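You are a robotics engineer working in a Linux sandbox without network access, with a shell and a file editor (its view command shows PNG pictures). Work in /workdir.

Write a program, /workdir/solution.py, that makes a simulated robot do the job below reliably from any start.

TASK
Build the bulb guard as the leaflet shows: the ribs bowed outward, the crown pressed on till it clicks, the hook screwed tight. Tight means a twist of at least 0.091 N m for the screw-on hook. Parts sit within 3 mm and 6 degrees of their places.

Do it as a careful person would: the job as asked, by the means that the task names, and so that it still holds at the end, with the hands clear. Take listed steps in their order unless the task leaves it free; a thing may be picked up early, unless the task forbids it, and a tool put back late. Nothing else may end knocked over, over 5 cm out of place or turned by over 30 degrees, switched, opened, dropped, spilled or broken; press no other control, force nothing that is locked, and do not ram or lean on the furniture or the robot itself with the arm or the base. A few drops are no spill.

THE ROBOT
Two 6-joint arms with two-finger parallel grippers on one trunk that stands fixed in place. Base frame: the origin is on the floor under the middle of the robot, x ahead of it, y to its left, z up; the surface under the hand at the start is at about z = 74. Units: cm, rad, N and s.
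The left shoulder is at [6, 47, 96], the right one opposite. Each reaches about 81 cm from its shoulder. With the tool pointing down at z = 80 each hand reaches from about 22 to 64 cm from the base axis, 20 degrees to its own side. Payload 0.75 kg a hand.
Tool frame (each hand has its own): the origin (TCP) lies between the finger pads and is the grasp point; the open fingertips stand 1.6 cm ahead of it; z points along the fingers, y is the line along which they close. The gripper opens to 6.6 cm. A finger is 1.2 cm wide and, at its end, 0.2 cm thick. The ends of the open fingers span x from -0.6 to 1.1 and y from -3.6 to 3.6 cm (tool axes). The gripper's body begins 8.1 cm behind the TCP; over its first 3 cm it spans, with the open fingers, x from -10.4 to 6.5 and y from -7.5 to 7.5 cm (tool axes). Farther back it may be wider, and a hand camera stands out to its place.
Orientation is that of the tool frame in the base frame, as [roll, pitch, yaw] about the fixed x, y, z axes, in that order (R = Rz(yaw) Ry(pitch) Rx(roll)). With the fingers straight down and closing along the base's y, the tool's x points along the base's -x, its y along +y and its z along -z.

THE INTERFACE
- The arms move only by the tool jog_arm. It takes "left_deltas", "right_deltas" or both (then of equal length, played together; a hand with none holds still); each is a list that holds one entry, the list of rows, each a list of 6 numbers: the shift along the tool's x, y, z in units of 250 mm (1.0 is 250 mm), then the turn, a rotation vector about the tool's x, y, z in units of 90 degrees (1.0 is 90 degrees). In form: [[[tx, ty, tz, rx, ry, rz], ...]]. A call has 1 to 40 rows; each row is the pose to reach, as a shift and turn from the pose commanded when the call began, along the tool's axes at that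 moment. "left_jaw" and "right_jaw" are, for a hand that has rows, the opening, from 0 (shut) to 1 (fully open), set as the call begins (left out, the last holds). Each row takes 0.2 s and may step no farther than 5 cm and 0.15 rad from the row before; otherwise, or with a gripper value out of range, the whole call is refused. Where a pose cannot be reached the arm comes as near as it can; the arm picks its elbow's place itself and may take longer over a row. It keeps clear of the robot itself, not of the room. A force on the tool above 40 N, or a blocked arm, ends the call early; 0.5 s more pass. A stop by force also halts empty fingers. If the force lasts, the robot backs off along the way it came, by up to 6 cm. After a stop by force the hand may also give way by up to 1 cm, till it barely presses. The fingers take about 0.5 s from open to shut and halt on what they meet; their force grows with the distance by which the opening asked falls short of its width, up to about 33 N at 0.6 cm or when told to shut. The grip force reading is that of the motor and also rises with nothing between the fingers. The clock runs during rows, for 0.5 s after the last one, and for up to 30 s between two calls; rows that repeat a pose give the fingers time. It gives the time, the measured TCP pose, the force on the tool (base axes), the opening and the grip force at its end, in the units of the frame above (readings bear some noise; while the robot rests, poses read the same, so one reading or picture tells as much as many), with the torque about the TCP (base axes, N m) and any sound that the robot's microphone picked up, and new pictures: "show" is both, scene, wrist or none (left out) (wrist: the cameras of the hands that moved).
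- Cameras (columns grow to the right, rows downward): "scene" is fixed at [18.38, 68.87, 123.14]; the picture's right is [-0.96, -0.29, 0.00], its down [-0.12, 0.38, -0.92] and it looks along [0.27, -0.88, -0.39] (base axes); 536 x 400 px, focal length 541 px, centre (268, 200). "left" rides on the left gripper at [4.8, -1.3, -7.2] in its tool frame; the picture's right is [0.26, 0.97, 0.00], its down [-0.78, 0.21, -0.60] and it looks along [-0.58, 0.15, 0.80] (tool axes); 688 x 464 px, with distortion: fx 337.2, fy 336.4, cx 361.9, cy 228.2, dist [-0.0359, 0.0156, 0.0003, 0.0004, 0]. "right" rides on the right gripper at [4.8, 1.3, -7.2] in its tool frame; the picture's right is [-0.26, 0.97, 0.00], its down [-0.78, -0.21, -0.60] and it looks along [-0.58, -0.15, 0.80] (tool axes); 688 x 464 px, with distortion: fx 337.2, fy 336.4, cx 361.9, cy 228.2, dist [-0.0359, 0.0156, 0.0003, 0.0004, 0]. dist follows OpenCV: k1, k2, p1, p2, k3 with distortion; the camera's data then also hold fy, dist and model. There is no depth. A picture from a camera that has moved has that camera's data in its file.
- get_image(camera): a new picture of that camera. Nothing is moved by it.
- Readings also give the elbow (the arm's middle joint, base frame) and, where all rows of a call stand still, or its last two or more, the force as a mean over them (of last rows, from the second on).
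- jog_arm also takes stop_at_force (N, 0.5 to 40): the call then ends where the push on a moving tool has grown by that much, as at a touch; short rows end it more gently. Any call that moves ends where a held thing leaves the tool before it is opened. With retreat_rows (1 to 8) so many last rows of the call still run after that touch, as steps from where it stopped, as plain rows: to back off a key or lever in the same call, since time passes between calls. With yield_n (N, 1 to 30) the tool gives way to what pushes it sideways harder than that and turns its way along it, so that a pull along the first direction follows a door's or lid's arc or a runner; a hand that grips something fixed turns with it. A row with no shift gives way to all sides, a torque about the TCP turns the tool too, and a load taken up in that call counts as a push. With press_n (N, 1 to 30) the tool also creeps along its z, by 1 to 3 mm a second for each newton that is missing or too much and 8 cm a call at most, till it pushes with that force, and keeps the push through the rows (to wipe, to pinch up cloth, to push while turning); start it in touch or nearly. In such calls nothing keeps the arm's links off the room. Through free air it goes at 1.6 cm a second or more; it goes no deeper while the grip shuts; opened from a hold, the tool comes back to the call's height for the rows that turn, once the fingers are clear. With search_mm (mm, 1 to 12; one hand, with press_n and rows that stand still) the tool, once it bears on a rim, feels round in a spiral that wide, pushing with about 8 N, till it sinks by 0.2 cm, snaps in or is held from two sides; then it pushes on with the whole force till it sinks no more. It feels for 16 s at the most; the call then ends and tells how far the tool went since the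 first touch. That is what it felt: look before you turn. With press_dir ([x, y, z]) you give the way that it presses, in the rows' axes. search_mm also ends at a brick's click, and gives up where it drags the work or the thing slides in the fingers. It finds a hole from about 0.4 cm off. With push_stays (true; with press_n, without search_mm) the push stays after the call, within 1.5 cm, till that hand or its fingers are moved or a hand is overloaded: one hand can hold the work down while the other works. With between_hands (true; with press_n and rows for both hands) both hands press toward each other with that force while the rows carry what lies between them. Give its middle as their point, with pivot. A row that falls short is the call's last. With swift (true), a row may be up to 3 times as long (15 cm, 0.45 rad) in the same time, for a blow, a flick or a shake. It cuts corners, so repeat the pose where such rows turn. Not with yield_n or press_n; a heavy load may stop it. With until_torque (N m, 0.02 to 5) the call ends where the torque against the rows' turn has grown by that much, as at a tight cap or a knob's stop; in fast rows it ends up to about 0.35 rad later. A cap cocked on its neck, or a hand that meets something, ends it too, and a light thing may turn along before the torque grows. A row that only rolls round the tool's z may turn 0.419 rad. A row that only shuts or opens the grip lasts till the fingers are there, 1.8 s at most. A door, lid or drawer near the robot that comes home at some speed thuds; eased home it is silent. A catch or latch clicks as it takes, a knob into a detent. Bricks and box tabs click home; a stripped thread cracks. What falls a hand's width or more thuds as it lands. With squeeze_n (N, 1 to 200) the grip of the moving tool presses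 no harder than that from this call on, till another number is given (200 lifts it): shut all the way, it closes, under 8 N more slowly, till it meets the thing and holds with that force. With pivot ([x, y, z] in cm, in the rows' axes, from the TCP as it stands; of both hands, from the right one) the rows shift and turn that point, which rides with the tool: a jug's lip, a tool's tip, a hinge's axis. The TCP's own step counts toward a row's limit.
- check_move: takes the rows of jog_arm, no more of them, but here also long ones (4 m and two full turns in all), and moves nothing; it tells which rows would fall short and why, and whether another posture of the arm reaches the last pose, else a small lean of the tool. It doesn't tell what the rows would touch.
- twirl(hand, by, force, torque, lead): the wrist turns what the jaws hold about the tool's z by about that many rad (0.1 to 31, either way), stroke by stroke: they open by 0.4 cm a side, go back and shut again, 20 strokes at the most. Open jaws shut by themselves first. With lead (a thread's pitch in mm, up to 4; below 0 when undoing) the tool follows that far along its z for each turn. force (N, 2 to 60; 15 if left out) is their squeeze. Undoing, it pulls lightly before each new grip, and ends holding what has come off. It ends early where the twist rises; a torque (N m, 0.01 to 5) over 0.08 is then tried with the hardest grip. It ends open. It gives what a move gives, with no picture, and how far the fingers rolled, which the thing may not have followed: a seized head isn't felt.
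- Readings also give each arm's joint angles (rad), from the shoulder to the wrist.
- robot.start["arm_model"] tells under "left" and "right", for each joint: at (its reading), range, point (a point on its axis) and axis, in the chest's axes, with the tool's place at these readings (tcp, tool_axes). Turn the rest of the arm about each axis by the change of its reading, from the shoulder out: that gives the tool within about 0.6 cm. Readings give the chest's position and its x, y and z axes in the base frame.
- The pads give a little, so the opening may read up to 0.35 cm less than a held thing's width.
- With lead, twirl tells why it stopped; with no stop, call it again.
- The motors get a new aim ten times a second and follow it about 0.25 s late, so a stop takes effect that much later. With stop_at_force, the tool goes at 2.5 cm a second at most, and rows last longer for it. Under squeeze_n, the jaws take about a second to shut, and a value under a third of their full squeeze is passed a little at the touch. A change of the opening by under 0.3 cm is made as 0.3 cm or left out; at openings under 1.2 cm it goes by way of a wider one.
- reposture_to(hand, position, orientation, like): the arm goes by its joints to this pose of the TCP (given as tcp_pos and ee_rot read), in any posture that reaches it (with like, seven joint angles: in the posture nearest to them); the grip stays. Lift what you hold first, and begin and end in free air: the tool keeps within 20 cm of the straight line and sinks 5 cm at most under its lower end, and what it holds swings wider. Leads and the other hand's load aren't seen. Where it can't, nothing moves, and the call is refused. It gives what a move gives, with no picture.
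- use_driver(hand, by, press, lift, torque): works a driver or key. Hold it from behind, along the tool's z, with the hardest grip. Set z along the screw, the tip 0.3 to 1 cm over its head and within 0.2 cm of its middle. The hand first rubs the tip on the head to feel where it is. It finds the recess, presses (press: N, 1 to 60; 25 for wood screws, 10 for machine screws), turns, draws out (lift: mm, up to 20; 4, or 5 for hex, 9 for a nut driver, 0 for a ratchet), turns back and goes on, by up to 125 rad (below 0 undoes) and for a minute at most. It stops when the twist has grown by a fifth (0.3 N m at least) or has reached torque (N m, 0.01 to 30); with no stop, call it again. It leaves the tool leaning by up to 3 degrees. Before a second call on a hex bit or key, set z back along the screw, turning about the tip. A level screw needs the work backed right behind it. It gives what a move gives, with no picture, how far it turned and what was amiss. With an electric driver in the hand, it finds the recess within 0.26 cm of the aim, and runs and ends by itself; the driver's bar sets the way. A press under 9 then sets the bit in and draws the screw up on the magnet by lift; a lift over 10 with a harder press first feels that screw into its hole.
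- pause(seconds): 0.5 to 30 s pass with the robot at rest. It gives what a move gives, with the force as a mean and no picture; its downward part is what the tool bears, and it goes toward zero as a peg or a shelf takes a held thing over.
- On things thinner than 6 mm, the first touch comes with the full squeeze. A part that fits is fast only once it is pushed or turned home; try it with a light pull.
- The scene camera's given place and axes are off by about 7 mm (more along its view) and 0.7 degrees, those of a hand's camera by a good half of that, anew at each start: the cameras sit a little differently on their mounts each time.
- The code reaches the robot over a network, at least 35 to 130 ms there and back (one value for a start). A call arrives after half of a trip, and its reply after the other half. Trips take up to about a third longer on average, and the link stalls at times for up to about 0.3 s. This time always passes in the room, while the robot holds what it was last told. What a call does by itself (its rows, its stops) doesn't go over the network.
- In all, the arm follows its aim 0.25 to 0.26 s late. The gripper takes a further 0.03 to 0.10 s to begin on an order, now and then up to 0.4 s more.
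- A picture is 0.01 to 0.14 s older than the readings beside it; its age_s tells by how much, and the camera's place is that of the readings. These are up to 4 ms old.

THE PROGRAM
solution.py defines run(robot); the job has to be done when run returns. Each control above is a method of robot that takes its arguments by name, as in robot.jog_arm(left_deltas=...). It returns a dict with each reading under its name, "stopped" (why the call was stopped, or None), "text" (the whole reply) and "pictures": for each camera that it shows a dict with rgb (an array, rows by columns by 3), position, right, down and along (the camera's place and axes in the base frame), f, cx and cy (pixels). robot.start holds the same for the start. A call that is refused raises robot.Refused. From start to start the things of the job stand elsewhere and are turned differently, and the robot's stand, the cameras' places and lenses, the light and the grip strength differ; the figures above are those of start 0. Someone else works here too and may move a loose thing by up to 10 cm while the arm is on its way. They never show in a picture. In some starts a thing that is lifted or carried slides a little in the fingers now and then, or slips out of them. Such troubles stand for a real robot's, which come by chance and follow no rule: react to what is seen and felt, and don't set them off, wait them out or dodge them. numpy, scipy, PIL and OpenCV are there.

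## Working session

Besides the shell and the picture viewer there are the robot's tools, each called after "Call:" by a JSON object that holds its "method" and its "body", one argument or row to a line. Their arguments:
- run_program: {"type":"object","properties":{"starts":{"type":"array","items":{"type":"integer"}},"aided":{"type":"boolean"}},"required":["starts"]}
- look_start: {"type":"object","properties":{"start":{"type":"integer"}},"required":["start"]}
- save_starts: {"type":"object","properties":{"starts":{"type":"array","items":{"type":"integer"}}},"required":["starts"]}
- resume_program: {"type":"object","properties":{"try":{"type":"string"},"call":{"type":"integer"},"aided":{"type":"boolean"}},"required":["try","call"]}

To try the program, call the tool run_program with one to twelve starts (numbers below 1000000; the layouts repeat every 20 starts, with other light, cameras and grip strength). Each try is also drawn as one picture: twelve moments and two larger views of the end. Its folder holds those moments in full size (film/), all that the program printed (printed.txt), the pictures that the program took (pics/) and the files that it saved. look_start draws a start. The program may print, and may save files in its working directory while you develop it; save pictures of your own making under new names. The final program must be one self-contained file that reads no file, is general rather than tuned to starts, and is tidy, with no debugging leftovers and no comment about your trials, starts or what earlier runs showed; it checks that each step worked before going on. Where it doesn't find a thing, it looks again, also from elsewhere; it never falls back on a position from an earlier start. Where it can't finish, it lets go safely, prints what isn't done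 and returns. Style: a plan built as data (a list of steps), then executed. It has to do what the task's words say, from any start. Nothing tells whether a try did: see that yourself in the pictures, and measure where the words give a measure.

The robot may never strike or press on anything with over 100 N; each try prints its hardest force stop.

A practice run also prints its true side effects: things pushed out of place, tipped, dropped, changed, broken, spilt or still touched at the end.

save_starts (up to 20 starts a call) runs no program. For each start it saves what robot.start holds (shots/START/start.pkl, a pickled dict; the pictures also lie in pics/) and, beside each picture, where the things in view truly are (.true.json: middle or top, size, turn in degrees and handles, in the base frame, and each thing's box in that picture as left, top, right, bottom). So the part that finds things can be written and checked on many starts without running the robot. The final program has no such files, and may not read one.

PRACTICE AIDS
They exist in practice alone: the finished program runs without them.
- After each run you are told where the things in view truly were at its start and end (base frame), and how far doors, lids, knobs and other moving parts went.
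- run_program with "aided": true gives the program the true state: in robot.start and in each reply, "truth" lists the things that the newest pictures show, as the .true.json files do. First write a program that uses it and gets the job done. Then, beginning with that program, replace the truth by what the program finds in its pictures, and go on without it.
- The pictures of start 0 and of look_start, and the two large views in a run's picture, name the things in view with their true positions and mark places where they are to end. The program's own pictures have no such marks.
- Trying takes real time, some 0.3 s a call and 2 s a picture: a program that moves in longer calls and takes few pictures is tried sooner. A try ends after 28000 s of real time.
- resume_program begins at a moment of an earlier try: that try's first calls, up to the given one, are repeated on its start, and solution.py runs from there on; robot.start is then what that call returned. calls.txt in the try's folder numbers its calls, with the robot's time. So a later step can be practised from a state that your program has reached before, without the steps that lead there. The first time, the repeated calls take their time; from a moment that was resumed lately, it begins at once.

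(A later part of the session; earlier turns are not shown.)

```bash
cd /workdir && ls && ls my && wc -l src/*.py && cat build.py && cat final.py
```

```text
__pycache__
an1.py
an2.py
an3.py
ba.pkl
ba.py
bench.py
build.py
core.py
dbg.py
debug.txt
dev.py
dev2.py
e1.py
e2.py
e3.py
e4.py
e5.py
e6.py
ed.py
final.py
fing.pkl
fing.py
kin.py
mont.py
my
pics
plot.py
res.sh
rp.sh
runs
shapes.py
shots
solution.py
src
start0
t1.py
t10.py
t11.py
t12.py
t13.py
t14.py
t15.py
t16.py
t17.py
t18.py
t19.py
t2.py
t20.py
t21.py
t22.py
t23.py
t24.py
t3.py
t4.py
t5.py
t6.py
t7.py
t8.py
t9.py
tr.py
vis.py
zoom.py
a.png
b.png
drop2.py
drops.py
f_job_old.py
final.py
full.py
leaf.png
m1.jpg
mouth.py
scenes.png
src_045
src_047
src_050
src_056
tighten.txt
   250 src/a_geometry.py
   177 src/b_pictures.py
   269 src/c_belief.py
   204 src/d_arm.py
   238 src/e_cell.py
   383 src/f_hands.py
   504 src/g_job.py
    40 src/h_plan.py
  2065 total
import glob
src='\n\n'.join(open(f).read() for f in sorted(glob.glob('/workdir/src/*.py')))
open('/workdir/core.py','w').write(src)
import re
exec(open('/workdir/build.py').read())
out=[l for l in src.split('\n') if not l.endswith('# DEBUG')]
text=re.sub(r'\n{4,}','\n\n\n','\n'.join(out))
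open('/workdir/my/final.py','w').write(text)
compile(text,'final','exec'); print(len(text.split('\n')),'lines', 'debug' in text)
```

```bash
cd /workdir && cat src/a_geometry.py src/b_pictures.py
```

```text
import itertools
from collections import namedtuple

import cv2
import numpy as np
from scipy.spatial import cKDTree
from scipy.spatial.transform import Rotation

# ---------------------------------------------------------------- poses (cm, rad)

DEG = np.pi / 180
DOWN = np.diag([-1.0, 1.0, -1.0])


def skew(w):
    return np.array([[0, -w[2], w[1]], [w[2], 0, -w[0]], [-w[1], w[0], 0]], float)


def rotation(w):
    angle, k = np.linalg.norm(w), skew(w)
    if angle < 1e-9:
        return np.eye(3) + k
    return np.eye(3) + np.sin(angle) / angle * k + (1 - np.cos(angle)) / angle**2 * k @ k


def pose(turn=None, at=(0, 0, 0)):
    m = np.eye(4)
    m[:3, 3] = at
    if turn is not None:
        m[:3, :3] = turn
    return m


def shift(x=0.0, y=0.0, z=0.0):
    return pose(None, (x, y, z))


def about(axis, degrees):
    return pose(rotation(np.eye(3)["xyz".index(axis)] * degrees * DEG))


def inverse(m):
    return pose(m[:3, :3].T, -m[:3, :3].T @ m[:3, 3])


def twist(x):
    return pose(rotation(x[3:]), x[:3])


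def untwist(m):
    return np.r_[m[:3, 3], Rotation.from_matrix(m[:3, :3]).as_rotvec()]


def adjoint(m):
    turn = m[:3, :3]
    return np.block([[turn, skew(m[:3, 3]) @ turn], [np.zeros((3, 3)), turn]])


def apply(m, points):
    return np.asarray(points, float) @ m[:3, :3].T + m[:3, 3]


def squared_up(axes):
    u, _, v = np.linalg.svd(np.array(axes, float).T)
    return u @ v


def between(a, b, t):
    step = untwist(inverse(a) @ b)
    return a @ twist(step * t)


def heading(m):
    return np.arctan2(m[1, 0], m[0, 0]) / DEG


def tilt(m):
    return np.arccos(np.clip(m[2, 2], -1, 1)) / DEG


def wrapped(degrees, period=360):
    return (degrees + period / 2) % period - period / 2


def spread(xy=0.0, z=0.0, tip=0.0, yaw=0.0):
    """Standard deviations of a pose, from cm and degrees."""
    return np.array([xy, xy, z, tip * DEG, tip * DEG, yaw * DEG])


# ---------------------------------------------------------------- shapes of the parts

WOOD, BLOCK, ORANGE, GREY, BLACK, FINGER, HOLE, INK, ROOM = range(9)


class Mesh:
    """Quad surfaces, each a grid of rings with one paint, and flat marks drawn on them."""

    def __init__(self, surfaces, marks=(), floor=False):
        verts, faces, paint, edges = [], [], [], []
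        for grid, colour in surfaces:
            rows, cols = grid.shape[:2]
            i, j = [a.ravel() for a in np.indices((rows - 1, cols))]
            k = (j + 1) % cols
            quads = np.c_[i * cols + j, i * cols + k, (i + 1) * cols + k, (i + 1) * cols + j]
            quads += sum(map(len, verts))
            face = i * cols + j + len(paint)
            edges.append(np.c_[quads[:, 1], quads[:, 2], face, face - j + k])
            edges.append(np.c_[quads[:, 2], quads[:, 3], face, face + cols][i < rows - 2])
            verts.append(grid.reshape(-1, 3))
            faces.append(quads)
            paint += [colour] * len(quads)
        self.verts, self.faces, self.edges = np.vstack(verts), np.vstack(faces), np.vstack(edges)
        self.paint, self.floor = np.array(paint), floor
        corners = self.verts[self.faces]
        normal = np.cross(corners[:, 2] - corners[:, 0], corners[:, 3] - corners[:, 1])
        self.normal = normal / (np.linalg.norm(normal, axis=1)[:, None] + 1e-12)
        self.centre = corners.mean(1)
        self.sharp = (self.normal[self.edges[:, 2]] * self.normal[self.edges[:, 3]]).sum(1) < 0.6
        self.starts = np.vstack([self.verts[self.edges[:, 0]]] + [p for p, _ in marks])
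        self.ends = np.vstack([self.verts[self.edges[:, 1]]] + [np.roll(p, -1, 0) for p, _ in marks])
        self.edge_paint = np.concatenate([self.paint[self.edges[:, 2]]] + [[c] * len(p) for p, c in marks])
        along = np.vstack([self.starts + t * (self.ends - self.starts) for t in (0, 0.25, 0.5, 0.75)])
        self.cloud = along[np.unique(np.round(along / 0.6), axis=0, return_index=True)[1]]


def circle(radius, z, n=40):
    angle = np.arange(n) * 2 * np.pi / n
    radius = radius * (1 + (np.pi / n) ** 2 / 3)
    return np.c_[radius * np.cos(angle), radius * np.sin(angle), np.full(n, z)]


def lathe(profile, n=40):
    return np.array([circle(radius, z, n) for radius, z in profile])


def rect(x0, x1, y0, y1, z):
    return np.array([[x0, y0, z], [x1, y0, z], [x1, y1, z], [x0, y1, z]], float)


def capped(rings):
    first, last = [np.tile(ring.mean(0), (len(ring), 1)) for ring in (rings[0], rings[-1])]
    return np.array([first, *rings, last])


def box(x0, x1, y0, y1, z0, z1):
    return capped([rect(x0, x1, y0, y1, z0), rect(x0, x1, y0, y1, z1)])


def sweep(path, section):
    """A section (across, y) drawn along a path in the x-z plane."""
    path = np.array(path, float)
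    way = np.diff(path, axis=0)
    way /= np.linalg.norm(way, axis=1)[:, None]
    mitre = np.vstack([way[:1], way[:-1] + way[1:], way[-1:]])
    mitre /= (mitre * np.vstack([way, way[-1:]])).sum(1)[:, None]
    return capped([np.c_[p[0] + section[:, 0] * u[1], section[:, 1], p[1] - section[:, 0] * u[0]]
                   for p, u in zip(path, mitre)])


def rounded(path, cut):
    path = np.array(path, float)
    out = [path[0]]
    for a, b, c in zip(path, path[1:], path[2:]):
        p, q = [b + (end - b) / np.linalg.norm(end - b) * cut for end in (a, c)]
        out += [(1 - t) ** 2 * p + 2 * t * (1 - t) * b + t * t * q for t in (0, 0.33, 0.67, 1)]
    return out + [path[-1]]


TIP = np.array([0.36, 0.0, 1.68])  # midway between the fingertips, in the tool frame
BOARD_HALF = (15.5, 37.0)
HOLDERS = [(-6.0, 20.5), (-6.0, 26.7), (-6.0, 32.9), (-7.0, -20.5), (-7.0, -26.7), (-7.0, -32.9)]
COLLAR_TOP, SLOT_RADIUS = 1.6, 3.0
RIB_LINE = [(0, 0), (0, 2.67), (2.2, 5.5), (2.2, 9.45), (0.48, 11.96), (0.48, 13.8)]


def board_mesh():
    xs, ys = np.linspace(-1, 1, 7) * BOARD_HALF[0], np.linspace(-1, 1, 14) * BOARD_HALF[1]
    rim = np.array([(x, ys[0]) for x in xs[:-1]] + [(xs[-1], y) for y in ys[:-1]]
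                   + [(x, ys[-1]) for x in xs[:0:-1]] + [(xs[0], y) for y in ys[:0:-1]])
    levels = [(0, -2.1), (1, -2.1)] + [(scale, 0) for scale in (1, 0.8, 0.6, 0.4, 0.2, 0)]
    rings = np.array([np.c_[rim * scale, np.full(len(rim), z)] for scale, z in levels])
    return Mesh([(rings, WOOD)], [(circle(4.655, 0, 48), INK)], floor=True)


def finger_mesh(opening):
    """Both fingers: the tapering tips, and behind them a rough hull that only hides things."""
    surfaces = []
    for side in (1, -1):
        rings = []
        for back in (7.0, 5.3, 3.6, 1.8, 0.0):
            y = sorted(side * (opening / 2 + d) for d in (0.01 + 0.095 * back, 0.18 + 0.441 * back))
            rings.append(rect(-0.14 - 0.355 * back, 0.86 + 0.196 * back, *y, 1.68 - back))
        surfaces.append((capped(rings), FINGER))
        y = sorted(side * (opening / 2 + d) for d in (0.5, 3.7))
        surfaces.append((box(-2.6, 2.4, *y, -6.0, -4.2), ROOM))
    return Mesh(surfaces)


SLOT_MARKS = [(apply(about("z", 60 * k), rect(2.735, 3.275, -0.52, 0.52, COLLAR_TOP)), HOLE) for k in range(6)]
HOOK_LINE = [(1.42 * np.cos(a), 3.82 + 1.42 * np.sin(a)) for a in np.linspace(0, 225, 16) * DEG] + [(0, 2.1), (0, 1.4)]
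MESHES = {
    "board": board_mesh(),
    "holders": Mesh([(box(x - 0.97, x + 0.97, y - 1.215, y + 1.215, 0, 1.2), BLOCK) for x, y in HOLDERS]),
    "collar": Mesh([(lathe([(2.1, 0.8), (2.1, 0), (3.9, 0), (3.9, 1.6), (2.1, 1.6), (2.1, 0.8)]), ORANGE)],
                   SLOT_MARKS),
    "bush": Mesh([(lathe([(1.7, 1), (1.7, 0), (2.05, 0), (2.05, 1.2), (2.5, 1.2), (2.5, 1.43), (2.04, 1.43),
                          (2.04, 2.47), (1.7, 2.47), (1.7, 1)], 32), BLACK)]),
    "rib": Mesh([(sweep(rounded(RIB_LINE, 0.8), rect(-0.223, 0.223, -0.5, 0.5, 0)), GREY),
                 (box(2.42, 2.92, -0.5, 0.5, 6.43, 6.775), GREY)]),
    "hoop": Mesh([(lathe([(5.55, 0.7), (5.55, 0), (5.93, 0), (5.93, 1.38), (5.55, 1.38), (5.55, 0.7)], 48),
                   ORANGE)]),
    "crown": Mesh([(lathe([(0, 0), (4.27, 0), (4.27, 1.25), (2.7, 1.25), (1.19, 1.25)]), ORANGE),
                   (lathe([(1.19, 1.25), (1.19, 2.53), (0.32, 2.53), (0.32, 3.33), (0, 3.33)], 20), ORANGE)]),
    "hook": Mesh([(lathe([(0, 0), (1.3, 0), (1.3, 1.1), (0.3, 1.46), (0, 1.46)], 24), BLACK),
                  (sweep(HOOK_LINE, circle(0.28, 0, 10)), BLACK)]),
}


def round_probes(paint, inner, outer, top):
    return paint, circle(inner, top, 16), np.array([circle(outer, z, 16) for z in (0, top)])


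def board_probes():
    sides = [(x * BOARD_HALF[0], y, 0, x, 0, 0) for x in (1, -1) for y in np.linspace(-33, 33, 12)]
    ends = [(x, y * BOARD_HALF[1], 0, 0, y, 0) for y in (1, -1) for x in np.linspace(-12, 12, 9)]
    rim, outward = np.hsplit(np.array(sides + ends), 2)
    return WOOD, rim - 1.5 * outward, np.array([rim + 1.5 * outward - [0, 0, z] for z in (0, 2.1)])


def rib_probes():
    heights = np.linspace(0.6, 13.2, 12)
    line = np.c_[np.interp(heights, *np.transpose(RIB_LINE)[::-1]), 0 * heights, heights]
    return GREY, line, np.array([line + (1.1, 1.1, 0), line - (1.1, 1.1, 0)])


def fallen_hook_probes():
    line = np.array([(0, 0, 0.3), (0, 0, 0.8), (0, 0, 1.8)] * 2 + [(x, 0, z) for x, z in HOOK_LINE[:16:3]])
    outward = np.array([(0, 0, -1)] * 6 + [(x / 1.42, 0, (z - 3.82) / 1.42) for x, z in HOOK_LINE[:16:3]])
    return BLACK, line, np.array([line + outward * (1.2, 0, 1.2), line + outward * (1.2, 0, 2.4)])


# For searching: a paint, points on the thing, and for each of them two points beside it.
PROBES = {"board": board_probes(), "collar": round_probes(ORANGE, 3.4, 4.6, 1.6),
          "bush": round_probes(BLACK, 1.85, 3.1, 2.0), "hoop": round_probes(ORANGE, 5.74, 6.7, 1.0),
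          "crown": round_probes(ORANGE, 3.7, 5.0, 1.25), "hook": round_probes(BLACK, 0.8, 2.0, 1.2),
          "fallen rib": rib_probes(), "fallen hook": fallen_hook_probes()}


def kind(name):
    return name.split()[0]
# ---------------------------------------------------------------- pictures


def soft(x):
    return 0.5 + 0.5 * np.tanh(x)


def sample(image, pixels):
    pixels = np.asarray(pixels, np.float32)
    return cv2.remap(image, pixels[..., 0], pixels[..., 1], cv2.INTER_LINEAR, borderMode=cv2.BORDER_REPLICATE)


class Picture:
    """An undistorted picture with one soft mask for each paint, judged against the board's wood."""

    def __init__(self, data, camera):
        rgb = np.ascontiguousarray(data["rgb"])
        self.camera = camera
        self.size = np.array(rgb.shape[1::-1])
        self.focal = np.array([data["f"], data.get("fy", data["f"])])
        self.centre = np.array([data["cx"], data["cy"]])
        self.read = pose(squared_up([data["right"], data["down"], data["along"]]), data["position"])
        if "dist" in data:
            lens = np.array([[self.focal[0], 0, self.centre[0]], [0, self.focal[1], self.centre[1]], [0, 0, 1]])
            maps = cv2.initUndistortRectifyMap(lens, np.array(data["dist"], float), None, lens,
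                                               tuple(self.size.tolist()), cv2.CV_32FC1)
            rgb = cv2.remap(rgb, *maps, cv2.INTER_CUBIC, borderMode=cv2.BORDER_REPLICATE)
        self.rgb = cv2.GaussianBlur(rgb.astype(np.float32), (0, 0), 0.6)
        log = np.log(self.rgb + 6)
        red, blue, light = log[..., 0] - log[..., 1], log[..., 2] - log[..., 1], np.log(self.rgb.mean(2) + 6)
        wood = (red > 0.05) & (red < 0.32) & (blue < -0.22) & (blue > -0.55) & (light > 4.3)
        red, blue, light = [a - np.float32(np.median(a[wood]) if wood.sum() > 2000 else usual)
                            for a, usual in ((red, 0.18), (blue, -0.34), (light, 5.0))]
        lit = soft((light + 1.0) / 0.15)
        dark = soft((2 * np.maximum(blue - 0.05, 0) - light - 0.95) / 0.25) * soft((0.25 - red) / 0.08)
        grey = soft((blue - 0.17) / 0.07) * soft((red + 0.35) / 0.04) * soft((-red - 0.05) / 0.06) * lit
        self.light, self.bluish = light, soft((blue - red - 0.25) / 0.15)
        self.masks = {
            ORANGE: soft((red - 0.23) / 0.07) * soft((light + 1.3) / 0.15),
            WOOD: soft((0.09 - red) / 0.04) * soft((red + 0.15) / 0.05) * soft((0.17 - blue) / 0.06) * lit,
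            BLOCK: soft((red - 0.08) / 0.04) * soft((0.3 - red) / 0.05),
            HOLE: soft((-light - 0.6) / 0.25) * soft((red - 0.1) / 0.08),
            GREY: grey, BLACK: np.maximum(dark, grey), FINGER: dark}

    def pixels(self, points):
        return points[..., :2] / np.maximum(points[..., 2:], 0.5) * self.focal + self.centre

    def seek(self, outline, reach):
        """Looks along each outline sample's normal for its edge; stores where it is and how clear."""
        steps = np.arange(-reach - 3, reach + 3.01, 0.5)
        lines = outline["pixel"][:, None] + steps[:, None] * outline["normal"][:, None]
        rgb = sample(self.rgb, lines)
        slope = np.linalg.norm(rgb[:, 2:] - rgb[:, :-2], axis=2)[:, 4:-4]
        steps, score = steps[5:-5], np.zeros_like(slope)
        for paint in np.unique(outline["paint"]):
            rows = (outline["paint"] == paint) & ~outline["plain"]
            if rows.any() and paint == INK:
                light = sample(self.light, lines[rows])
                score[rows] = (np.minimum(light[:, :-10], light[:, 10:]) - light[:, 5:-5]) / 0.25
                slope[rows] = ((light[:, :-10] + light[:, 10:]) / 2 - light[:, 5:-5]) * 100
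            elif rows.any():
                for image in [self.masks[paint]] + [self.bluish] * (paint in (GREY, BLACK)):
                    mask = sample(image, lines[rows])
                    drop = (mask[:, :-10] + mask[:, 2:-8] - mask[:, 10:] - mask[:, 8:-2]) / 2
                    score[rows] = np.maximum(score[rows], drop)
        if reach <= 3:
            score = np.maximum(score, np.where(outline["plain"], 0.6, 0.35)[:, None])
        slope = np.maximum(slope, 0)
        peak = np.zeros(slope.shape, bool)
        peak[:, 1:-1] = (slope[:, 1:-1] >= slope[:, :-2]) & (slope[:, 1:-1] > slope[:, 2:])
        merit = np.clip(score, 0, 1) * slope / (slope + 8) * peak / (1 + 0.5 * (steps / reach) ** 2)
        row, best = np.arange(len(merit)), np.clip(merit.argmax(1), 1, len(steps) - 2)
        a, b, c = slope[row, best - 1], slope[row, best], slope[row, best + 1]
        offset = steps[best] + 0.5 * np.clip(0.5 * (a - c) / np.minimum(a - 2 * b + c, -1e-6), -0.5, 0.5)
        outline["hit"] = outline["pixel"] + offset[:, None] * outline["normal"]
        outline["weight"] = (np.clip((score[row, best] - 0.2) / 0.3, 0, 1) * np.clip((b - 3) / 10, 0, 1)
                             * peak[row, best] * np.where(outline["plain"], 0.4, 1))

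    def lost_in_room(self, outline):
        """The samples behind which the room has the thing's own paint, so that no edge can show."""
        lost = outline["aloft"].copy()
        sides = outline["pixel"][:, None] + np.array([[-2], [2], [4]]) * outline["normal"][:, None]
        for paint in np.unique(outline["paint"][lost]):
            lost &= (outline["paint"] != paint) | (sample(self.masks[paint], sides).min(1) > 0.5)
        return lost

    def motion(self, outline, placed):
        """How far each sample moves along its normal for a twist of the thing in the camera's frame."""
        points = apply(placed, outline["point"])
        across = outline["normal"] * self.focal / points[:, 2:]
        gradient = np.c_[across, -(across * points[:, :2]).sum(1) / points[:, 2]]
        return np.c_[gradient, np.cross(points, gradient)]

    def misfit(self, outline, placed):
        return ((self.pixels(apply(placed, outline["point"])) - outline["hit"]) * outline["normal"]).sum(1)

    def best_shift(self, outlines, span):
        """The shift in pixels that best lays the outlines on their paints."""
        steps = np.arange(-span, span + 1, 2.0)
        shifts = np.array(list(itertools.product(steps, steps)))
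        total = np.zeros(len(shifts))
        for outline in outlines:
            for paint in set(outline["paint"][~outline["plain"]]) - {INK}:
                rows = np.flatnonzero((outline["paint"] == paint) & ~outline["plain"])
                worth = min(len(rows), np.sqrt(60 * len(rows)))
                rows = rows[::max(1, len(rows) // 100)]
                mask = cv2.GaussianBlur(self.masks[paint], (0, 0), 1.5)
                for side in (1, -1):
                    spots = outline["pixel"][rows] - side * 3 * outline["normal"][rows]
                    total += side * worth * sample(mask, spots + shifts[:, None]).mean(1)
        return shifts[np.argmax(total / (1 + 0.2 * (shifts**2).sum(1) / span**2))]


class Render:
    """Which face each pixel would show, for things given as name: (mesh, pose in the camera's frame)."""

    def __init__(self, picture, things):
        self.picture, self.things, self.front = picture, things, {}
        quads, order, normals, centres, owners, paints = [], [], [], [], [], []
        for number, (name, (mesh, placed)) in enumerate(things.items()):
            verts, centre = apply(placed, mesh.verts), apply(placed, mesh.centre)
            normal = mesh.normal @ placed[:3, :3].T
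            self.front[name] = (normal * centre).sum(1) < 0
            quad = picture.pixels(verts)[mesh.faces]
            shown = (self.front[name] & (verts[mesh.faces][..., 2].min(1) > 1.0)
                     & (quad.max(1) > 0).all(1) & (quad.min(1) < picture.size).all(1))
            quads.append(quad[shown])
            order.append(np.linalg.norm(centre[shown], axis=1) + 1e3 * mesh.floor)
            normals.append(normal[shown])
            centres.append(centre[shown])
            owners.append(np.full(shown.sum(), number))
            paints.append(mesh.paint[shown])
        self.normal, self.centre = np.vstack(normals + [[0, 0, -1]]), np.vstack(centres + [[0, 0, 1e4]])
        self.owner, self.paint = np.concatenate(owners + [[-1]]), np.concatenate(paints + [[ROOM]])
        self.faces = np.full(picture.size[::-1], -1, np.int32)
        quads = np.round(np.vstack(quads) * 8).astype(np.int32)
        for face in np.argsort(-np.concatenate(order)).tolist():
            cv2.fillConvexPoly(self.faces, quads[face], face, 8, 3)

    def face_at(self, pixels):
        x, y = np.clip(np.round(pixels).astype(int), 0, self.picture.size - 1).T
        return self.faces[y, x]

    def outline(self, name):
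        """Samples, 3 pixels apart, of the thing's edges that nothing hides."""
        (mesh, placed), picture = self.things[name], self.picture
        one, other = self.front[name][mesh.edges[:, 2]], self.front[name][mesh.edges[:, 3]]
        marks = apply(placed, mesh.starts[len(one):]) @ placed[:3, 2] < 0
        chosen = np.flatnonzero(np.r_[(one != other) | (one & other & mesh.sharp), marks]
                                & (mesh.edge_paint != ROOM))
        a, b = apply(placed, mesh.starts[chosen]), apply(placed, mesh.ends[chosen])
        run = picture.pixels(b) - picture.pixels(a)
        length = np.linalg.norm(run, axis=1) * (a[:, 2] > 1) * (b[:, 2] > 1)
        travelled = np.arange(1.5, length.sum(), 3.0)
        k = np.searchsorted(np.cumsum(length), travelled)
        share = (1 - (np.cumsum(length)[k] - travelled) / length[k])[:, None]
        edge, point = chosen[k], a[k] + share * (b[k] - a[k])
        pixel = picture.pixels(point)
        outward = np.r_[np.where(one, 1.0, -1.0), np.ones(len(marks))][edge]
        normal = np.c_[-run[k, 1], run[k, 0]] * (outward / length[k])[:, None]
        seen = (pixel > 4).all(1) & (pixel < picture.size - 5).all(1)
        for aside in (-1.5, 0.0, 2.0):
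            face = self.face_at(pixel + aside * normal)
            plane, height = (self.centre[face] * self.normal[face]).sum(1), (point * self.normal[face]).sum(1)
            behind = (1 - plane / np.minimum(height, -1e-6)) * np.linalg.norm(point, axis=1) > 0.3
            own = (self.owner[face] == list(self.things).index(name)) & (height - plane > -0.06)
            seen &= ~behind | own
        paint, ground = mesh.edge_paint[edge], self.paint[self.face_at(pixel + 2.5 * normal)]
        plain = (np.r_[one & other, np.zeros(len(marks), bool)][edge] | (ground == paint)
                 | (np.isin(ground, (BLACK, FINGER)) & np.isin(paint, (BLACK, FINGER))))
        point = mesh.starts[edge] + share * (mesh.ends[edge] - mesh.starts[edge])
        seen &= (paint != FINGER) | (~plain & (point[:, 2] > -1.5))
        # A rib's foot is easily taken for the edge of a slot, so it counts only against plain wood.
        seen &= (paint != GREY) | (point[:, 2] > 0.02) | (ground == WOOD)
        samples = dict(point=point, pixel=pixel, normal=normal, paint=paint, plain=plain,
                       aloft=(ground == ROOM) & (paint != INK))
        return {key: value[seen] for key, value in samples.items()}
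```

```bash
cd /workdir && cat src/c_belief.py src/d_arm.py
```

```text
# ---------------------------------------------------------------- what is known about arms and parts

HANDS = ("left", "right")
JOINTS = [0, 1, 3, 4, 5, 6]
WOBBLE = spread(0.15, 0.15, 0.25, 0.25)


class Chain:
    """An arm's kinematics."""

    def __init__(self, model, chest):
        self.zero, self.limits = np.array(model["at"])[JOINTS], np.array(model["range"])[JOINTS]
        self.points = np.array(model["point"])[JOINTS] + chest
        self.axes = np.array(model["axis"])[JOINTS]
        self.axes /= np.linalg.norm(self.axes, axis=1)[:, None]
        self.tool = pose(squared_up(model["tool_axes"]), np.add(model["tcp"], chest))
        self.reach = np.linalg.norm(self.points[[2, 4]] - self.points[[1, 2]], axis=1).sum()
        self.wrist = apply(inverse(self.tool), self.points[4])
        self.roll = np.eye(6)[5] * np.sign(self.axes[5] @ self.tool[:3, 2])

    def links(self, q):
        """The tool's pose, and each joint's axis and a point on it."""
        turn, at, axes, points = np.eye(3), np.zeros(3), [], []
        for axis, point, angle in zip(self.axes, self.points, q - self.zero):
            axes.append(turn @ axis)
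            points.append(turn @ point + at)
            turn = turn @ rotation(axis * angle)
            at = points[-1] - turn @ point
        return pose(turn, at) @ self.tool, np.array(axes), np.array(points)

    def forward(self, q):
        return self.links(q)[0]

    def solve(self, goal, q):
        """The joint angles near q that give this pose, and by how much they miss it."""
        scale = np.array([1, 1, 1, 20, 20, 20.0])
        for _ in range(30):
            tool, axes, points = self.links(q)
            turn = Rotation.from_matrix(goal[:3, :3] @ tool[:3, :3].T).as_rotvec()
            error = np.r_[goal[:3, 3] - tool[:3, 3], turn] * scale
            if np.linalg.norm(error) < 1e-3:
                break
            slope = np.c_[np.cross(axes, tool[:3, 3] - points), axes].T * scale[:, None]
            step = np.linalg.solve(slope.T @ slope + 0.05 * np.eye(6), slope.T @ error)
            q = q + step / max(1, np.abs(step).max() / 0.4)
            q = np.r_[np.clip(q, *self.limits.T)[:5], wrapped(q[5], 2 * np.pi)]
        return q, np.linalg.norm(error)


class Belief:
    """A tree of frames with one joint covariance (a Kalman filter).

    "left joints" holds that arm's encoder offsets, "left" is its true tool frame and carries
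    "left camera" and whatever the hand holds.
    """

    def __init__(self, chains):
        self.chains, self.angles, self.opening = chains, {}, {}
        self.parent, self.local, self.block, self.cov = {}, {}, {}, np.zeros((0, 0))
        self.missing = set()
        for hand in HANDS:
            self.put(hand + " joints", None, np.zeros(6), np.full(6, 2.5 * DEG))
            self.put(hand, hand + " joints", np.eye(4), WOBBLE)

    def put(self, name, parent, local, sigma):
        """Sets a frame afresh, forgetting what was known of it."""
        if name not in self.block:
            self.block[name] = slice(len(self.cov), len(self.cov) + 6)
            self.cov = np.pad(self.cov, (0, 6))
        block = self.block[name]
        self.parent[name], self.local[name] = parent, local
        self.cov[block], self.cov[:, block] = 0, 0
        self.loosen(name, sigma)
        self.missing.discard(name)

    def snapshot(self):
        return dict(self.parent), dict(self.local), dict(self.block), self.cov.copy(), set(self.missing)

    def restore(self, snapshot):
        self.parent, self.local, self.block, self.cov, self.missing = [part.copy() for part in snapshot]

    def things(self):
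        return [name for name in self.local if kind(name) in MESHES and not {name, self.root(name)} & self.missing]

    def rides_on(self, name, carrier):
        return name is not None and (name == carrier or self.rides_on(self.parent[name], carrier))

    def family(self, name):
        """A part and all that is built on it."""
        return [other for other in self.things() if self.rides_on(other, name)]

    def root(self, name):
        """The part on which this one is built, or else itself."""
        return self.root(self.parent[name]) if self.parent[name] in ("collar", "crown") else name

    def loosen(self, name, sigma):
        """Allows for unseen motion; that of a held part is given at the fingertips, in the tool's axes."""
        held = kind(name) in MESHES and self.parent[name] in HANDS
        lever = adjoint(inverse(self.local[name]) @ shift(*TIP)) if held else np.eye(6)
        self.cov[self.block[name], self.block[name]] += lever @ np.diag(np.square(sigma)) @ lever.T

    def where(self, name, seen_from=None):
        if seen_from is not None:
            return inverse(self.where(seen_from)) @ self.where(name)
        if name is None:
            return np.eye(4)
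        if name.endswith("joints"):
            return self.chains[kind(name)].forward(self.angles[kind(name)] + self.local[name])
        return self.where(self.parent[name]) @ self.local[name]

    def slope(self, name):
        """The frame's twist in the base frame for a change of each unknown."""
        if name is None:
            return np.zeros((6, len(self.cov)))
        slope = self.slope(self.parent[name])
        if name.endswith("joints"):
            _, axes, points = self.chains[kind(name)].links(self.angles[kind(name)] + self.local[name])
            slope[:, self.block[name]] = np.c_[np.cross(points, axes), axes].T
        else:
            slope[:, self.block[name]] = adjoint(self.where(name))
        return slope

    def relative_slope(self, name, other):
        return adjoint(inverse(self.where(name))) @ (self.slope(name) - self.slope(other))

    def doubt(self, name, other):
        slope = self.relative_slope(name, other)
        return np.sqrt(np.abs(np.diag(slope @ self.cov @ slope.T)))

    def attach(self, name, parent, sigma):
        """From now on the frame moves with another parent."""
        change = np.eye(len(self.cov))
        change[self.block[name]] = self.relative_slope(name, parent)
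        self.cov = change @ self.cov @ change.T
        self.local[name], self.parent[name] = self.where(name, parent), parent
        self.loosen(name, sigma)

    def moved(self, hand, angles):
        """New encoder readings: the part of the arm's error that depends on posture fades with travel."""
        travel = np.abs(angles - self.angles.get(hand, angles)) @ [1, 1, 1, 0.7, 0.7, 0.3]
        self.angles[hand] = angles
        keep, block = np.exp(-travel / 0.6), self.block[hand]
        self.local[hand] = twist(untwist(self.local[hand]) * keep)
        self.cov[block] *= keep
        self.cov[:, block] *= keep
        self.loosen(hand, WOBBLE * np.sqrt(1 - keep**2))
        self.loosen(hand + " joints", np.full(6, 0.05 * DEG * np.sqrt(travel)))

    def step_from(self, origin, step):
        for name, block in self.block.items():
            self.local[name] = (origin[name] + step[block] if name.endswith("joints")
                                else origin[name] @ twist(step[block]))

    def insist(self, name, other, wanted, sigma):
        """Takes in that the frame has this pose in the other one; an infinite sigma leaves an axis free."""
        rows = np.isfinite(sigma)
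        slope = self.relative_slope(name, other)[rows]
        error = untwist(inverse(self.where(name, other)) @ wanted)[rows]
        gain = self.cov @ slope.T @ np.linalg.inv(slope @ self.cov @ slope.T + np.diag(sigma[rows] ** 2))
        self.step_from(dict(self.local), gain @ error)
        self.cov = self.cov - gain @ slope @ self.cov

    def render(self, picture):
        view = inverse(self.where(picture.camera))
        meshes = {name: MESHES[kind(name)] for name in self.things()}
        meshes.update({hand: finger_mesh(self.opening[hand]) for hand in HANDS})
        return Render(picture, {name: (mesh, view @ self.where(name)) for name, mesh in meshes.items()})

    def outlines(self, picture, without=()):
        """What the picture should show of its own fingers and of all things but these."""
        render, found = self.render(picture), {}
        for name in render.things:
            if name in without or (name in HANDS and name != kind(picture.camera)):
                continue
            outline = render.outline(name)
            if kind(name) == "rib" and "crown" in render.things:
                x, y, z = apply(self.where(name, "crown"), outline["point"]).T
                outline = {key: value[(np.abs(z - 0.6) > 0.7) | (np.hypot(x, y) > 4.3)] for key, value in outline.items()}
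            if len(outline["point"]) >= 6:
                found[name] = outline
        return found

    def unhidden(self, picture, name):
        """How many outline samples the thing would have with nothing before it."""
        alone = Render(picture, {name: (MESHES[kind(name)], self.where(name, picture.camera))})
        return max(12, np.sum(~alone.outline(name)["plain"]))

    def pixel_slope(self, picture, name, outline):
        view = inverse(self.where(picture.camera))
        placed = view @ self.where(name)
        return picture.motion(outline, placed) @ adjoint(view) @ (self.slope(name) - self.slope(picture.camera))

    def align(self, picture, names, without, span):
        """A rough first step: shifts these things' outlines together onto their paints."""
        outlines = {name: o for name, o in self.outlines(picture, without).items() if name in names}
        if not outlines:
            return np.zeros(len(self.cov))
        offset = picture.best_shift(outlines.values(), span)
        slope = np.vstack([self.pixel_slope(picture, name, o) for name, o in outlines.items()])
        wanted = np.concatenate([o["normal"] @ offset for o in outlines.values()])
        worth = 3 / len(wanted)
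        return self.cov @ np.linalg.solve(np.eye(len(self.cov)) + worth * slope.T @ slope @ self.cov,
                                          worth * slope.T @ wanted)

    def fit(self, pictures, without=(), rough=()):
        """Lays the models' edges on the pictures' edges.

        Returns for each thing in view the share of its outline that was found, and the outline's length.
        """
        origin, step, unit = dict(self.local), np.zeros(len(self.cov)), np.eye(len(self.cov))
        for picture, (names, span) in itertools.product(pictures, rough):
            step += self.align(picture, names, without, span)
            self.step_from(origin, step)
        widest = {}
        for narrowing in (1.0, 0.65, 0.4, 0.22, 0.0, 0.0):
            if narrowing and widest and max(widest.values()) * narrowing < 2.5:
                continue
            evidence = []
            for picture in pictures:
                for name, outline in self.outlines(picture, without).items():
                    if (picture, name) not in widest:
                        slope = self.pixel_slope(picture, name, outline)
                        widest[picture, name] = np.clip(3.5 * np.sqrt(((slope @ self.cov) * slope).sum(1).max()), 4, 16)
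                    reach = max(2, round(widest[picture, name] * narrowing))
                    picture.seek(outline, reach)
                    evidence.append((picture, name, outline, reach, self.pixel_slope(picture, name, outline)))
            for tightening in (2, 3, 5):
                information, pull = np.zeros_like(unit), np.zeros(len(unit))
                for picture, name, outline, reach, slope in evidence:
                    scale = max(reach / tightening, 0.5)
                    misfit = outline["misfit"] = picture.misfit(outline, self.where(name, picture.camera))
                    weight = 0.5 * outline["weight"] / (1 + (misfit / scale) ** 2 / 2) ** 2 / max(scale, 1) ** 2
                    weight *= min(1, np.sqrt(100 / len(weight)))
                    information += slope.T @ (slope * weight[:, None])
                    pull -= slope.T @ (weight * misfit)
                cov = np.linalg.solve(unit + self.cov @ information, self.cov)
                step = cov @ (pull + information @ step)
                self.step_from(origin, step)
        self.cov = (cov + cov.T) / 2
        tally = {}
        for picture, name, outline, _, _ in evidence:
            depth = apply(self.where(name, picture.camera), outline["point"])[:, 2]
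            found = (np.abs(outline["misfit"]) < 1.0 + 6 / depth) & (outline["weight"] > 0.15)
            telling = ~outline["plain"] & (found | ~picture.lost_in_room(outline))
            tally[name] = np.r_[tally.get(name, []), found[telling]]
        return {name: (found.mean(), len(found)) for name, found in tally.items() if len(found)}

    def scan(self, picture, probes, frame, stances, xs, ys):
        """Tries probes in each stance all over a grid in this frame; returns the best scores and poses."""
        paint, inside, outside = probes
        view, known = self.where(frame, picture.camera), self.render(picture)
        owners = [k for k, name in enumerate(known.things) if name != "board"]
        clear = np.pad(~np.isin(known.owner, owners)[known.faces][1:-1, 1:-1], 1).astype(np.float32)
        mask = cv2.GaussianBlur(picture.masks[paint], (0, 0), 1.0) * clear
        spots = np.array([(x, y, 0) for x in xs for y in ys])
        spots = spots[np.r_[True, (np.abs(picture.pixels(apply(view, spots[1:])) / picture.size - 0.5) < 0.7).all(1)]]
        offsets = (spots @ view[:3, :3].T).astype(np.float32)[:, None]
        scores = []
        for stance in stances:
            inner, outer = [picture.pixels(apply(view @ stance, p).astype(np.float32) + offsets)
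                            for p in (inside, outside.reshape(-1, 3))]
            around = sample(mask, outer).reshape(len(spots), 2, -1).min(1) + 1 - sample(clear, outer[:, :len(inside)])
            scores.append((sample(mask, inner) * (1 - np.minimum(around, 1))).mean(1))
        scores, best = np.array(scores), []
        for _ in range(3):
            stance, spot = np.unravel_index(scores.argmax(), scores.shape)
            best.append((scores[stance, spot], shift(*spots[spot]) @ stances[stance]))
            scores[:, np.linalg.norm(spots - spots[spot], axis=1) < 2.5] = 0
        return best
# ---------------------------------------------------------------- moving an arm

# How far each motor's aim has to lead its joint before the joint follows, going up and going down.
LEAD = {1: np.array([3, -1, -1, 2, 8, 3]) * 1e-3, -1: np.array([-3, -36, -13, -2, -7, -3]) * 1e-3}
LEARNING = np.array([0.6, 0.7, 0.4, 0.5, 0.4, 0.5])
STIFFNESS = np.array([43, 265, 227, 10, 37, 10]) * 100.0  # N cm per rad
FULL_OPENING = 6.6
LEAN = 3.0
POSTURES = np.array([[0.8, 0.6, 1.5, turn, 1.3, 0.0] for turn in (1.3, -1.3)])


class Trouble(Exception):
    """A step did not go as planned."""


class Arm:
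    """Moves one arm by its joints, leading each of them by its own friction and sag."""

    def __init__(self, cell, hand):
        self.cell, self.belief, self.hand = cell, cell.belief, hand
        self.chain, self.camera = cell.belief.chains[hand], hand + " camera"
        self.lead = {way: lead.copy() for way, lead in LEAD.items()}
        self.aim, self.leading = self.angles.copy(), False

    @property
    def angles(self):
        return self.belief.angles[self.hand]

    @property
    def opening(self):
        return self.belief.opening[self.hand]

    @property
    def tool(self):
        return self.belief.where(self.hand)

    @property
    def rolled(self):
        return self.angles @ self.chain.roll

    @property
    def sag(self):
        """The lead that leaves each joint in the middle of its friction."""
        return (self.lead[1] + self.lead[-1]) / 2

    @property
    def load(self):
        return next((name for name in self.belief.things() if self.belief.parent[name] == self.hand), None)

    @property
    def point(self):
        """The held part's origin, or else the fingertips, in the tool's frame."""
        return self.belief.local[self.load][:3, 3] if self.load else TIP

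    def joints_for(self, goal, near=None, lean=0.0):
        """The encoder angles that put the true tool at the goal, or None where it is out of reach.

        Just beyond reach the tool may lean toward the shoulder by so many degrees.
        """
        offsets, pivot = self.belief.local[self.hand + " joints"], apply(goal, self.point)
        axis = np.cross(apply(goal, self.chain.wrist) - pivot, self.chain.points[1] - pivot)
        for angle in np.arange(0, lean + 0.1, 0.25) * DEG if self.spare(goal) < 1 else [0]:
            tool = pose(rotation(axis / np.linalg.norm(axis) * angle), pivot) @ shift(*-pivot) @ goal
            for seed in ([self.angles, *POSTURES] if near is None else [near]) * bool(self.spare(tool) > 0.1):
                q, miss = self.chain.solve(tool @ inverse(self.belief.local[self.hand]), seed + offsets)
                if miss < 0.02 and self.room(q - offsets) > 0:
                    return q - offsets
        return None

    def room(self, q):
        """How much reach is left (cm), or the like for the joint that is nearest to its end."""
        points = self.chain.links(q)[2]
        stretch = self.chain.reach - np.linalg.norm(points[4] - points[1])
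        ends = np.minimum(q - self.chain.limits[:, 0], self.chain.limits[:, 1] - q)
        return min(np.sign(q[2] - 0.2) * stretch - 0.33, 10 * (ends.min() - 0.06), 10 * (q[4] - 0.15))

    def spare(self, tool):
        """How much farther than this pose the arm reaches."""
        return self.chain.reach - np.linalg.norm(apply(tool, self.chain.wrist) - self.chain.points[1])

    def tool_at(self, q):
        return self.chain.forward(q + self.belief.local[self.hand + " joints"]) @ self.belief.local[self.hand]

    def send(self, aims, opening=None, **options):
        origin = inverse(self.chain.forward(self.aim))
        rows = [(untwist(origin @ self.chain.forward(q)) / [25, 25, 25, *[np.pi / 2] * 3]).tolist() for q in aims]
        options[self.hand + "_deltas"] = [rows]
        if opening is not None:
            options[self.hand + "_jaw"] = float(np.clip(opening / FULL_OPENING, 0, 1))
        reply = self.cell.call("jog_arm", **options)
        self.aim, self.leading = aims[-1], True
        if reply["stopped"] or "press_n" in options:
            self.aim = self.angles.copy()
        elif "short by" in reply["text"]:
            self.reposture(self.angles)
            raise Trouble(f"the {self.hand} arm fell short of its way")
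        return reply

    def follow(self, path, pace=2.0, free=True, least=3e-4, **options):
        """Runs through these joint angles; in free air it also learns each joint's lead."""
        aims, last, middle = [self.aim], self.angles, self.sag
        for q in path:
            way = np.sign(q - last) * (np.abs(q - last) > least)
            lead = np.where(way > 0, self.lead[1], np.where(way < 0, self.lead[-1], middle))
            q = np.where(way != 0, q, last)
            for aim, longest in ((last + 0.85 * lead + 0.15 * middle, 4.0), (q + lead, pace))[len(aims) > 1:]:
                step = untwist(inverse(self.chain.forward(aims[-1])) @ self.chain.forward(aim))
                count = max(np.linalg.norm(step[:3]) / longest, np.abs(aim - aims[-1]).sum() / 0.14, 1e-6)
                aims += list(np.linspace(aims[-1], aim, int(np.ceil(count)) + 1)[1:])
            last = q
        if np.abs(aims[-1] - aims[-2]).max() > 0.015:
            aims[-1:] = [aims[-2] + t * (aims[-1] - aims[-2]) for t in (0.55, 0.85, 1)]
        for first in range(1, len(aims), 40):
            reply = self.send(aims[first:first + 40], **options)
            if reply["stopped"]:
                raise Trouble(f"the {self.hand} arm was stopped: {reply['stopped']}")
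        if free:
            for sign, lead in self.lead.items():
                learnt = np.clip(self.aim - self.angles, LEAD[sign] - 0.035, LEAD[sign] + 0.035)
                lead[way == sign] += LEARNING[way == sign] * (learnt - lead)[way == sign]
        return reply

    def move(self, goal, lean=LEAN, **options):
        """Goes straight to the goal."""
        here, path = self.tool, [self.angles]
        step = untwist(inverse(here) @ goal)
        count = int(max(np.linalg.norm(step[:3]) / 1.5, np.linalg.norm(step[3:]) / 0.15)) + 1
        for t in np.arange(1, count + 1) / count:
            path.append(self.joints_for(between(here, goal, t), path[-1], lean))
            if path[-1] is None:
                raise Trouble(f"the {self.hand} arm cannot reach {np.round(goal[:3, 3])}")
        return self.follow(path[1:], **options)

    def nudge(self, target, **options):
        """Moves the arm's point a short way to a target, with the three big joints alone if they reach."""
        at = apply(self.tool, self.point)
        _, axes, points = self.chain.links(self.angles + self.belief.local[self.hand + " joints"])
        q = self.angles + np.r_[np.linalg.solve(np.cross(axes, at - points)[:3].T, target - at), 0, 0, 0]
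        if self.room(q) < -0.05:
            return self.move(shift(*(target - at)) @ self.tool, **options)
        return self.follow([q], **options)

    def settle(self, target, within=0.1, tries=3):
        for _ in range(tries):
            if np.linalg.norm(target - apply(self.tool, self.point)) > within:
                self.nudge(target, pace=0.5)

    def grip(self, opening, rows=3):
        """Sets the jaws (cm) while the joints rest."""
        rest = self.angles + self.sag
        self.send([*np.linspace(self.aim, rest, int(np.abs(rest - self.aim).sum() / 0.07) + 2)[1:-1]] + [rest] * rows, opening)
        self.leading = False

    def relax(self):
        """Takes the lead off the motors, under which a waiting arm would creep on."""
        if self.leading:
            self.grip(None, rows=1)

    def roll(self, by, step, **options):
        """Turns the hand about its own axis, by so much in each row; says whether it was stopped."""
        aim, roll = self.aim, self.chain.roll
        turns = np.linspace(0, by, min(int(abs(by) / step), 39) + 2)[1:]
        stopped = self.send([aim + turn * roll for turn in turns], **options)["stopped"]
        if stopped:
            self.send([aim + (self.rolled - aim @ roll) * roll] * 2)
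        return bool(stopped)

    def inch(self, by):
        """Rolls the hand on a little and waits there; returns the twist against it (N m)."""
        aim = self.aim + by * self.chain.roll
        return -self.tool[:3, 2] @ self.send([(self.aim + aim) / 2] + [aim] * 6)[self.hand + "_wrist_torque"]

    def screw(self, by, force):
        """Rolls the hand under a steady push downward, and then takes the push off."""
        aims = [self.aim + turn * self.chain.roll for turn in np.linspace(0, by, 10 + int(5 * abs(by)))]
        self.send(aims, press_n=force, press_dir=(-self.tool[2, :3]).tolist())
        self.reposture(self.angles)

    def push(self, force, wiggle=0.0):
        """Pushes down for a moment, each joint led by its own share, so that nothing is pushed aside."""
        _, axes, points = self.chain.links(self.angles + self.belief.local[self.hand + " joints"])
        levers = -np.cross(axes, apply(self.tool, self.point) - points)[:, 2]
        touch = self.angles + self.sag + (self.lead[1] - self.lead[-1]) / 2 * np.clip(levers / 10, -1, 1)
        turns = wiggle * np.array([0, 0, 1, 1, -1, -1, 1, 1, -1, -1, 0, 0])
        reply = self.send([touch + min(row / 4, 1) * force * levers / STIFFNESS + turn * self.chain.roll
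                           for row, turn in enumerate(turns)])
        debug("push", force, np.array(reply[self.hand + "_ft_force"]), reply["stopped"])  # DEBUG
        self.grip(None)

    def reposture(self, q):
        """Goes to these angles by an absolute order, which also makes the motors' aim known again."""
        aim = q + self.sag
        goal = self.chain.forward(aim)
        self.cell.call("reposture_to", hand=self.hand, position=goal[:3, 3].tolist(),
                       orientation=Rotation.from_matrix(goal[:3, :3]).as_euler("xyz").tolist(),
                       like=np.insert(aim, 2, 0).tolist())
        self.aim, self.leading = aim, False


def upright(at, yaw=0.0, lean=0.0, toward=None):
    """A tool pose that points down; its tip is swung by lean toward an azimuth (by default the yaw)."""
    toward = yaw if toward is None else toward
    swing = about("z", toward) @ about("y", -lean) @ about("z", yaw - toward)
    return shift(*at) @ swing @ pose(DOWN)
```

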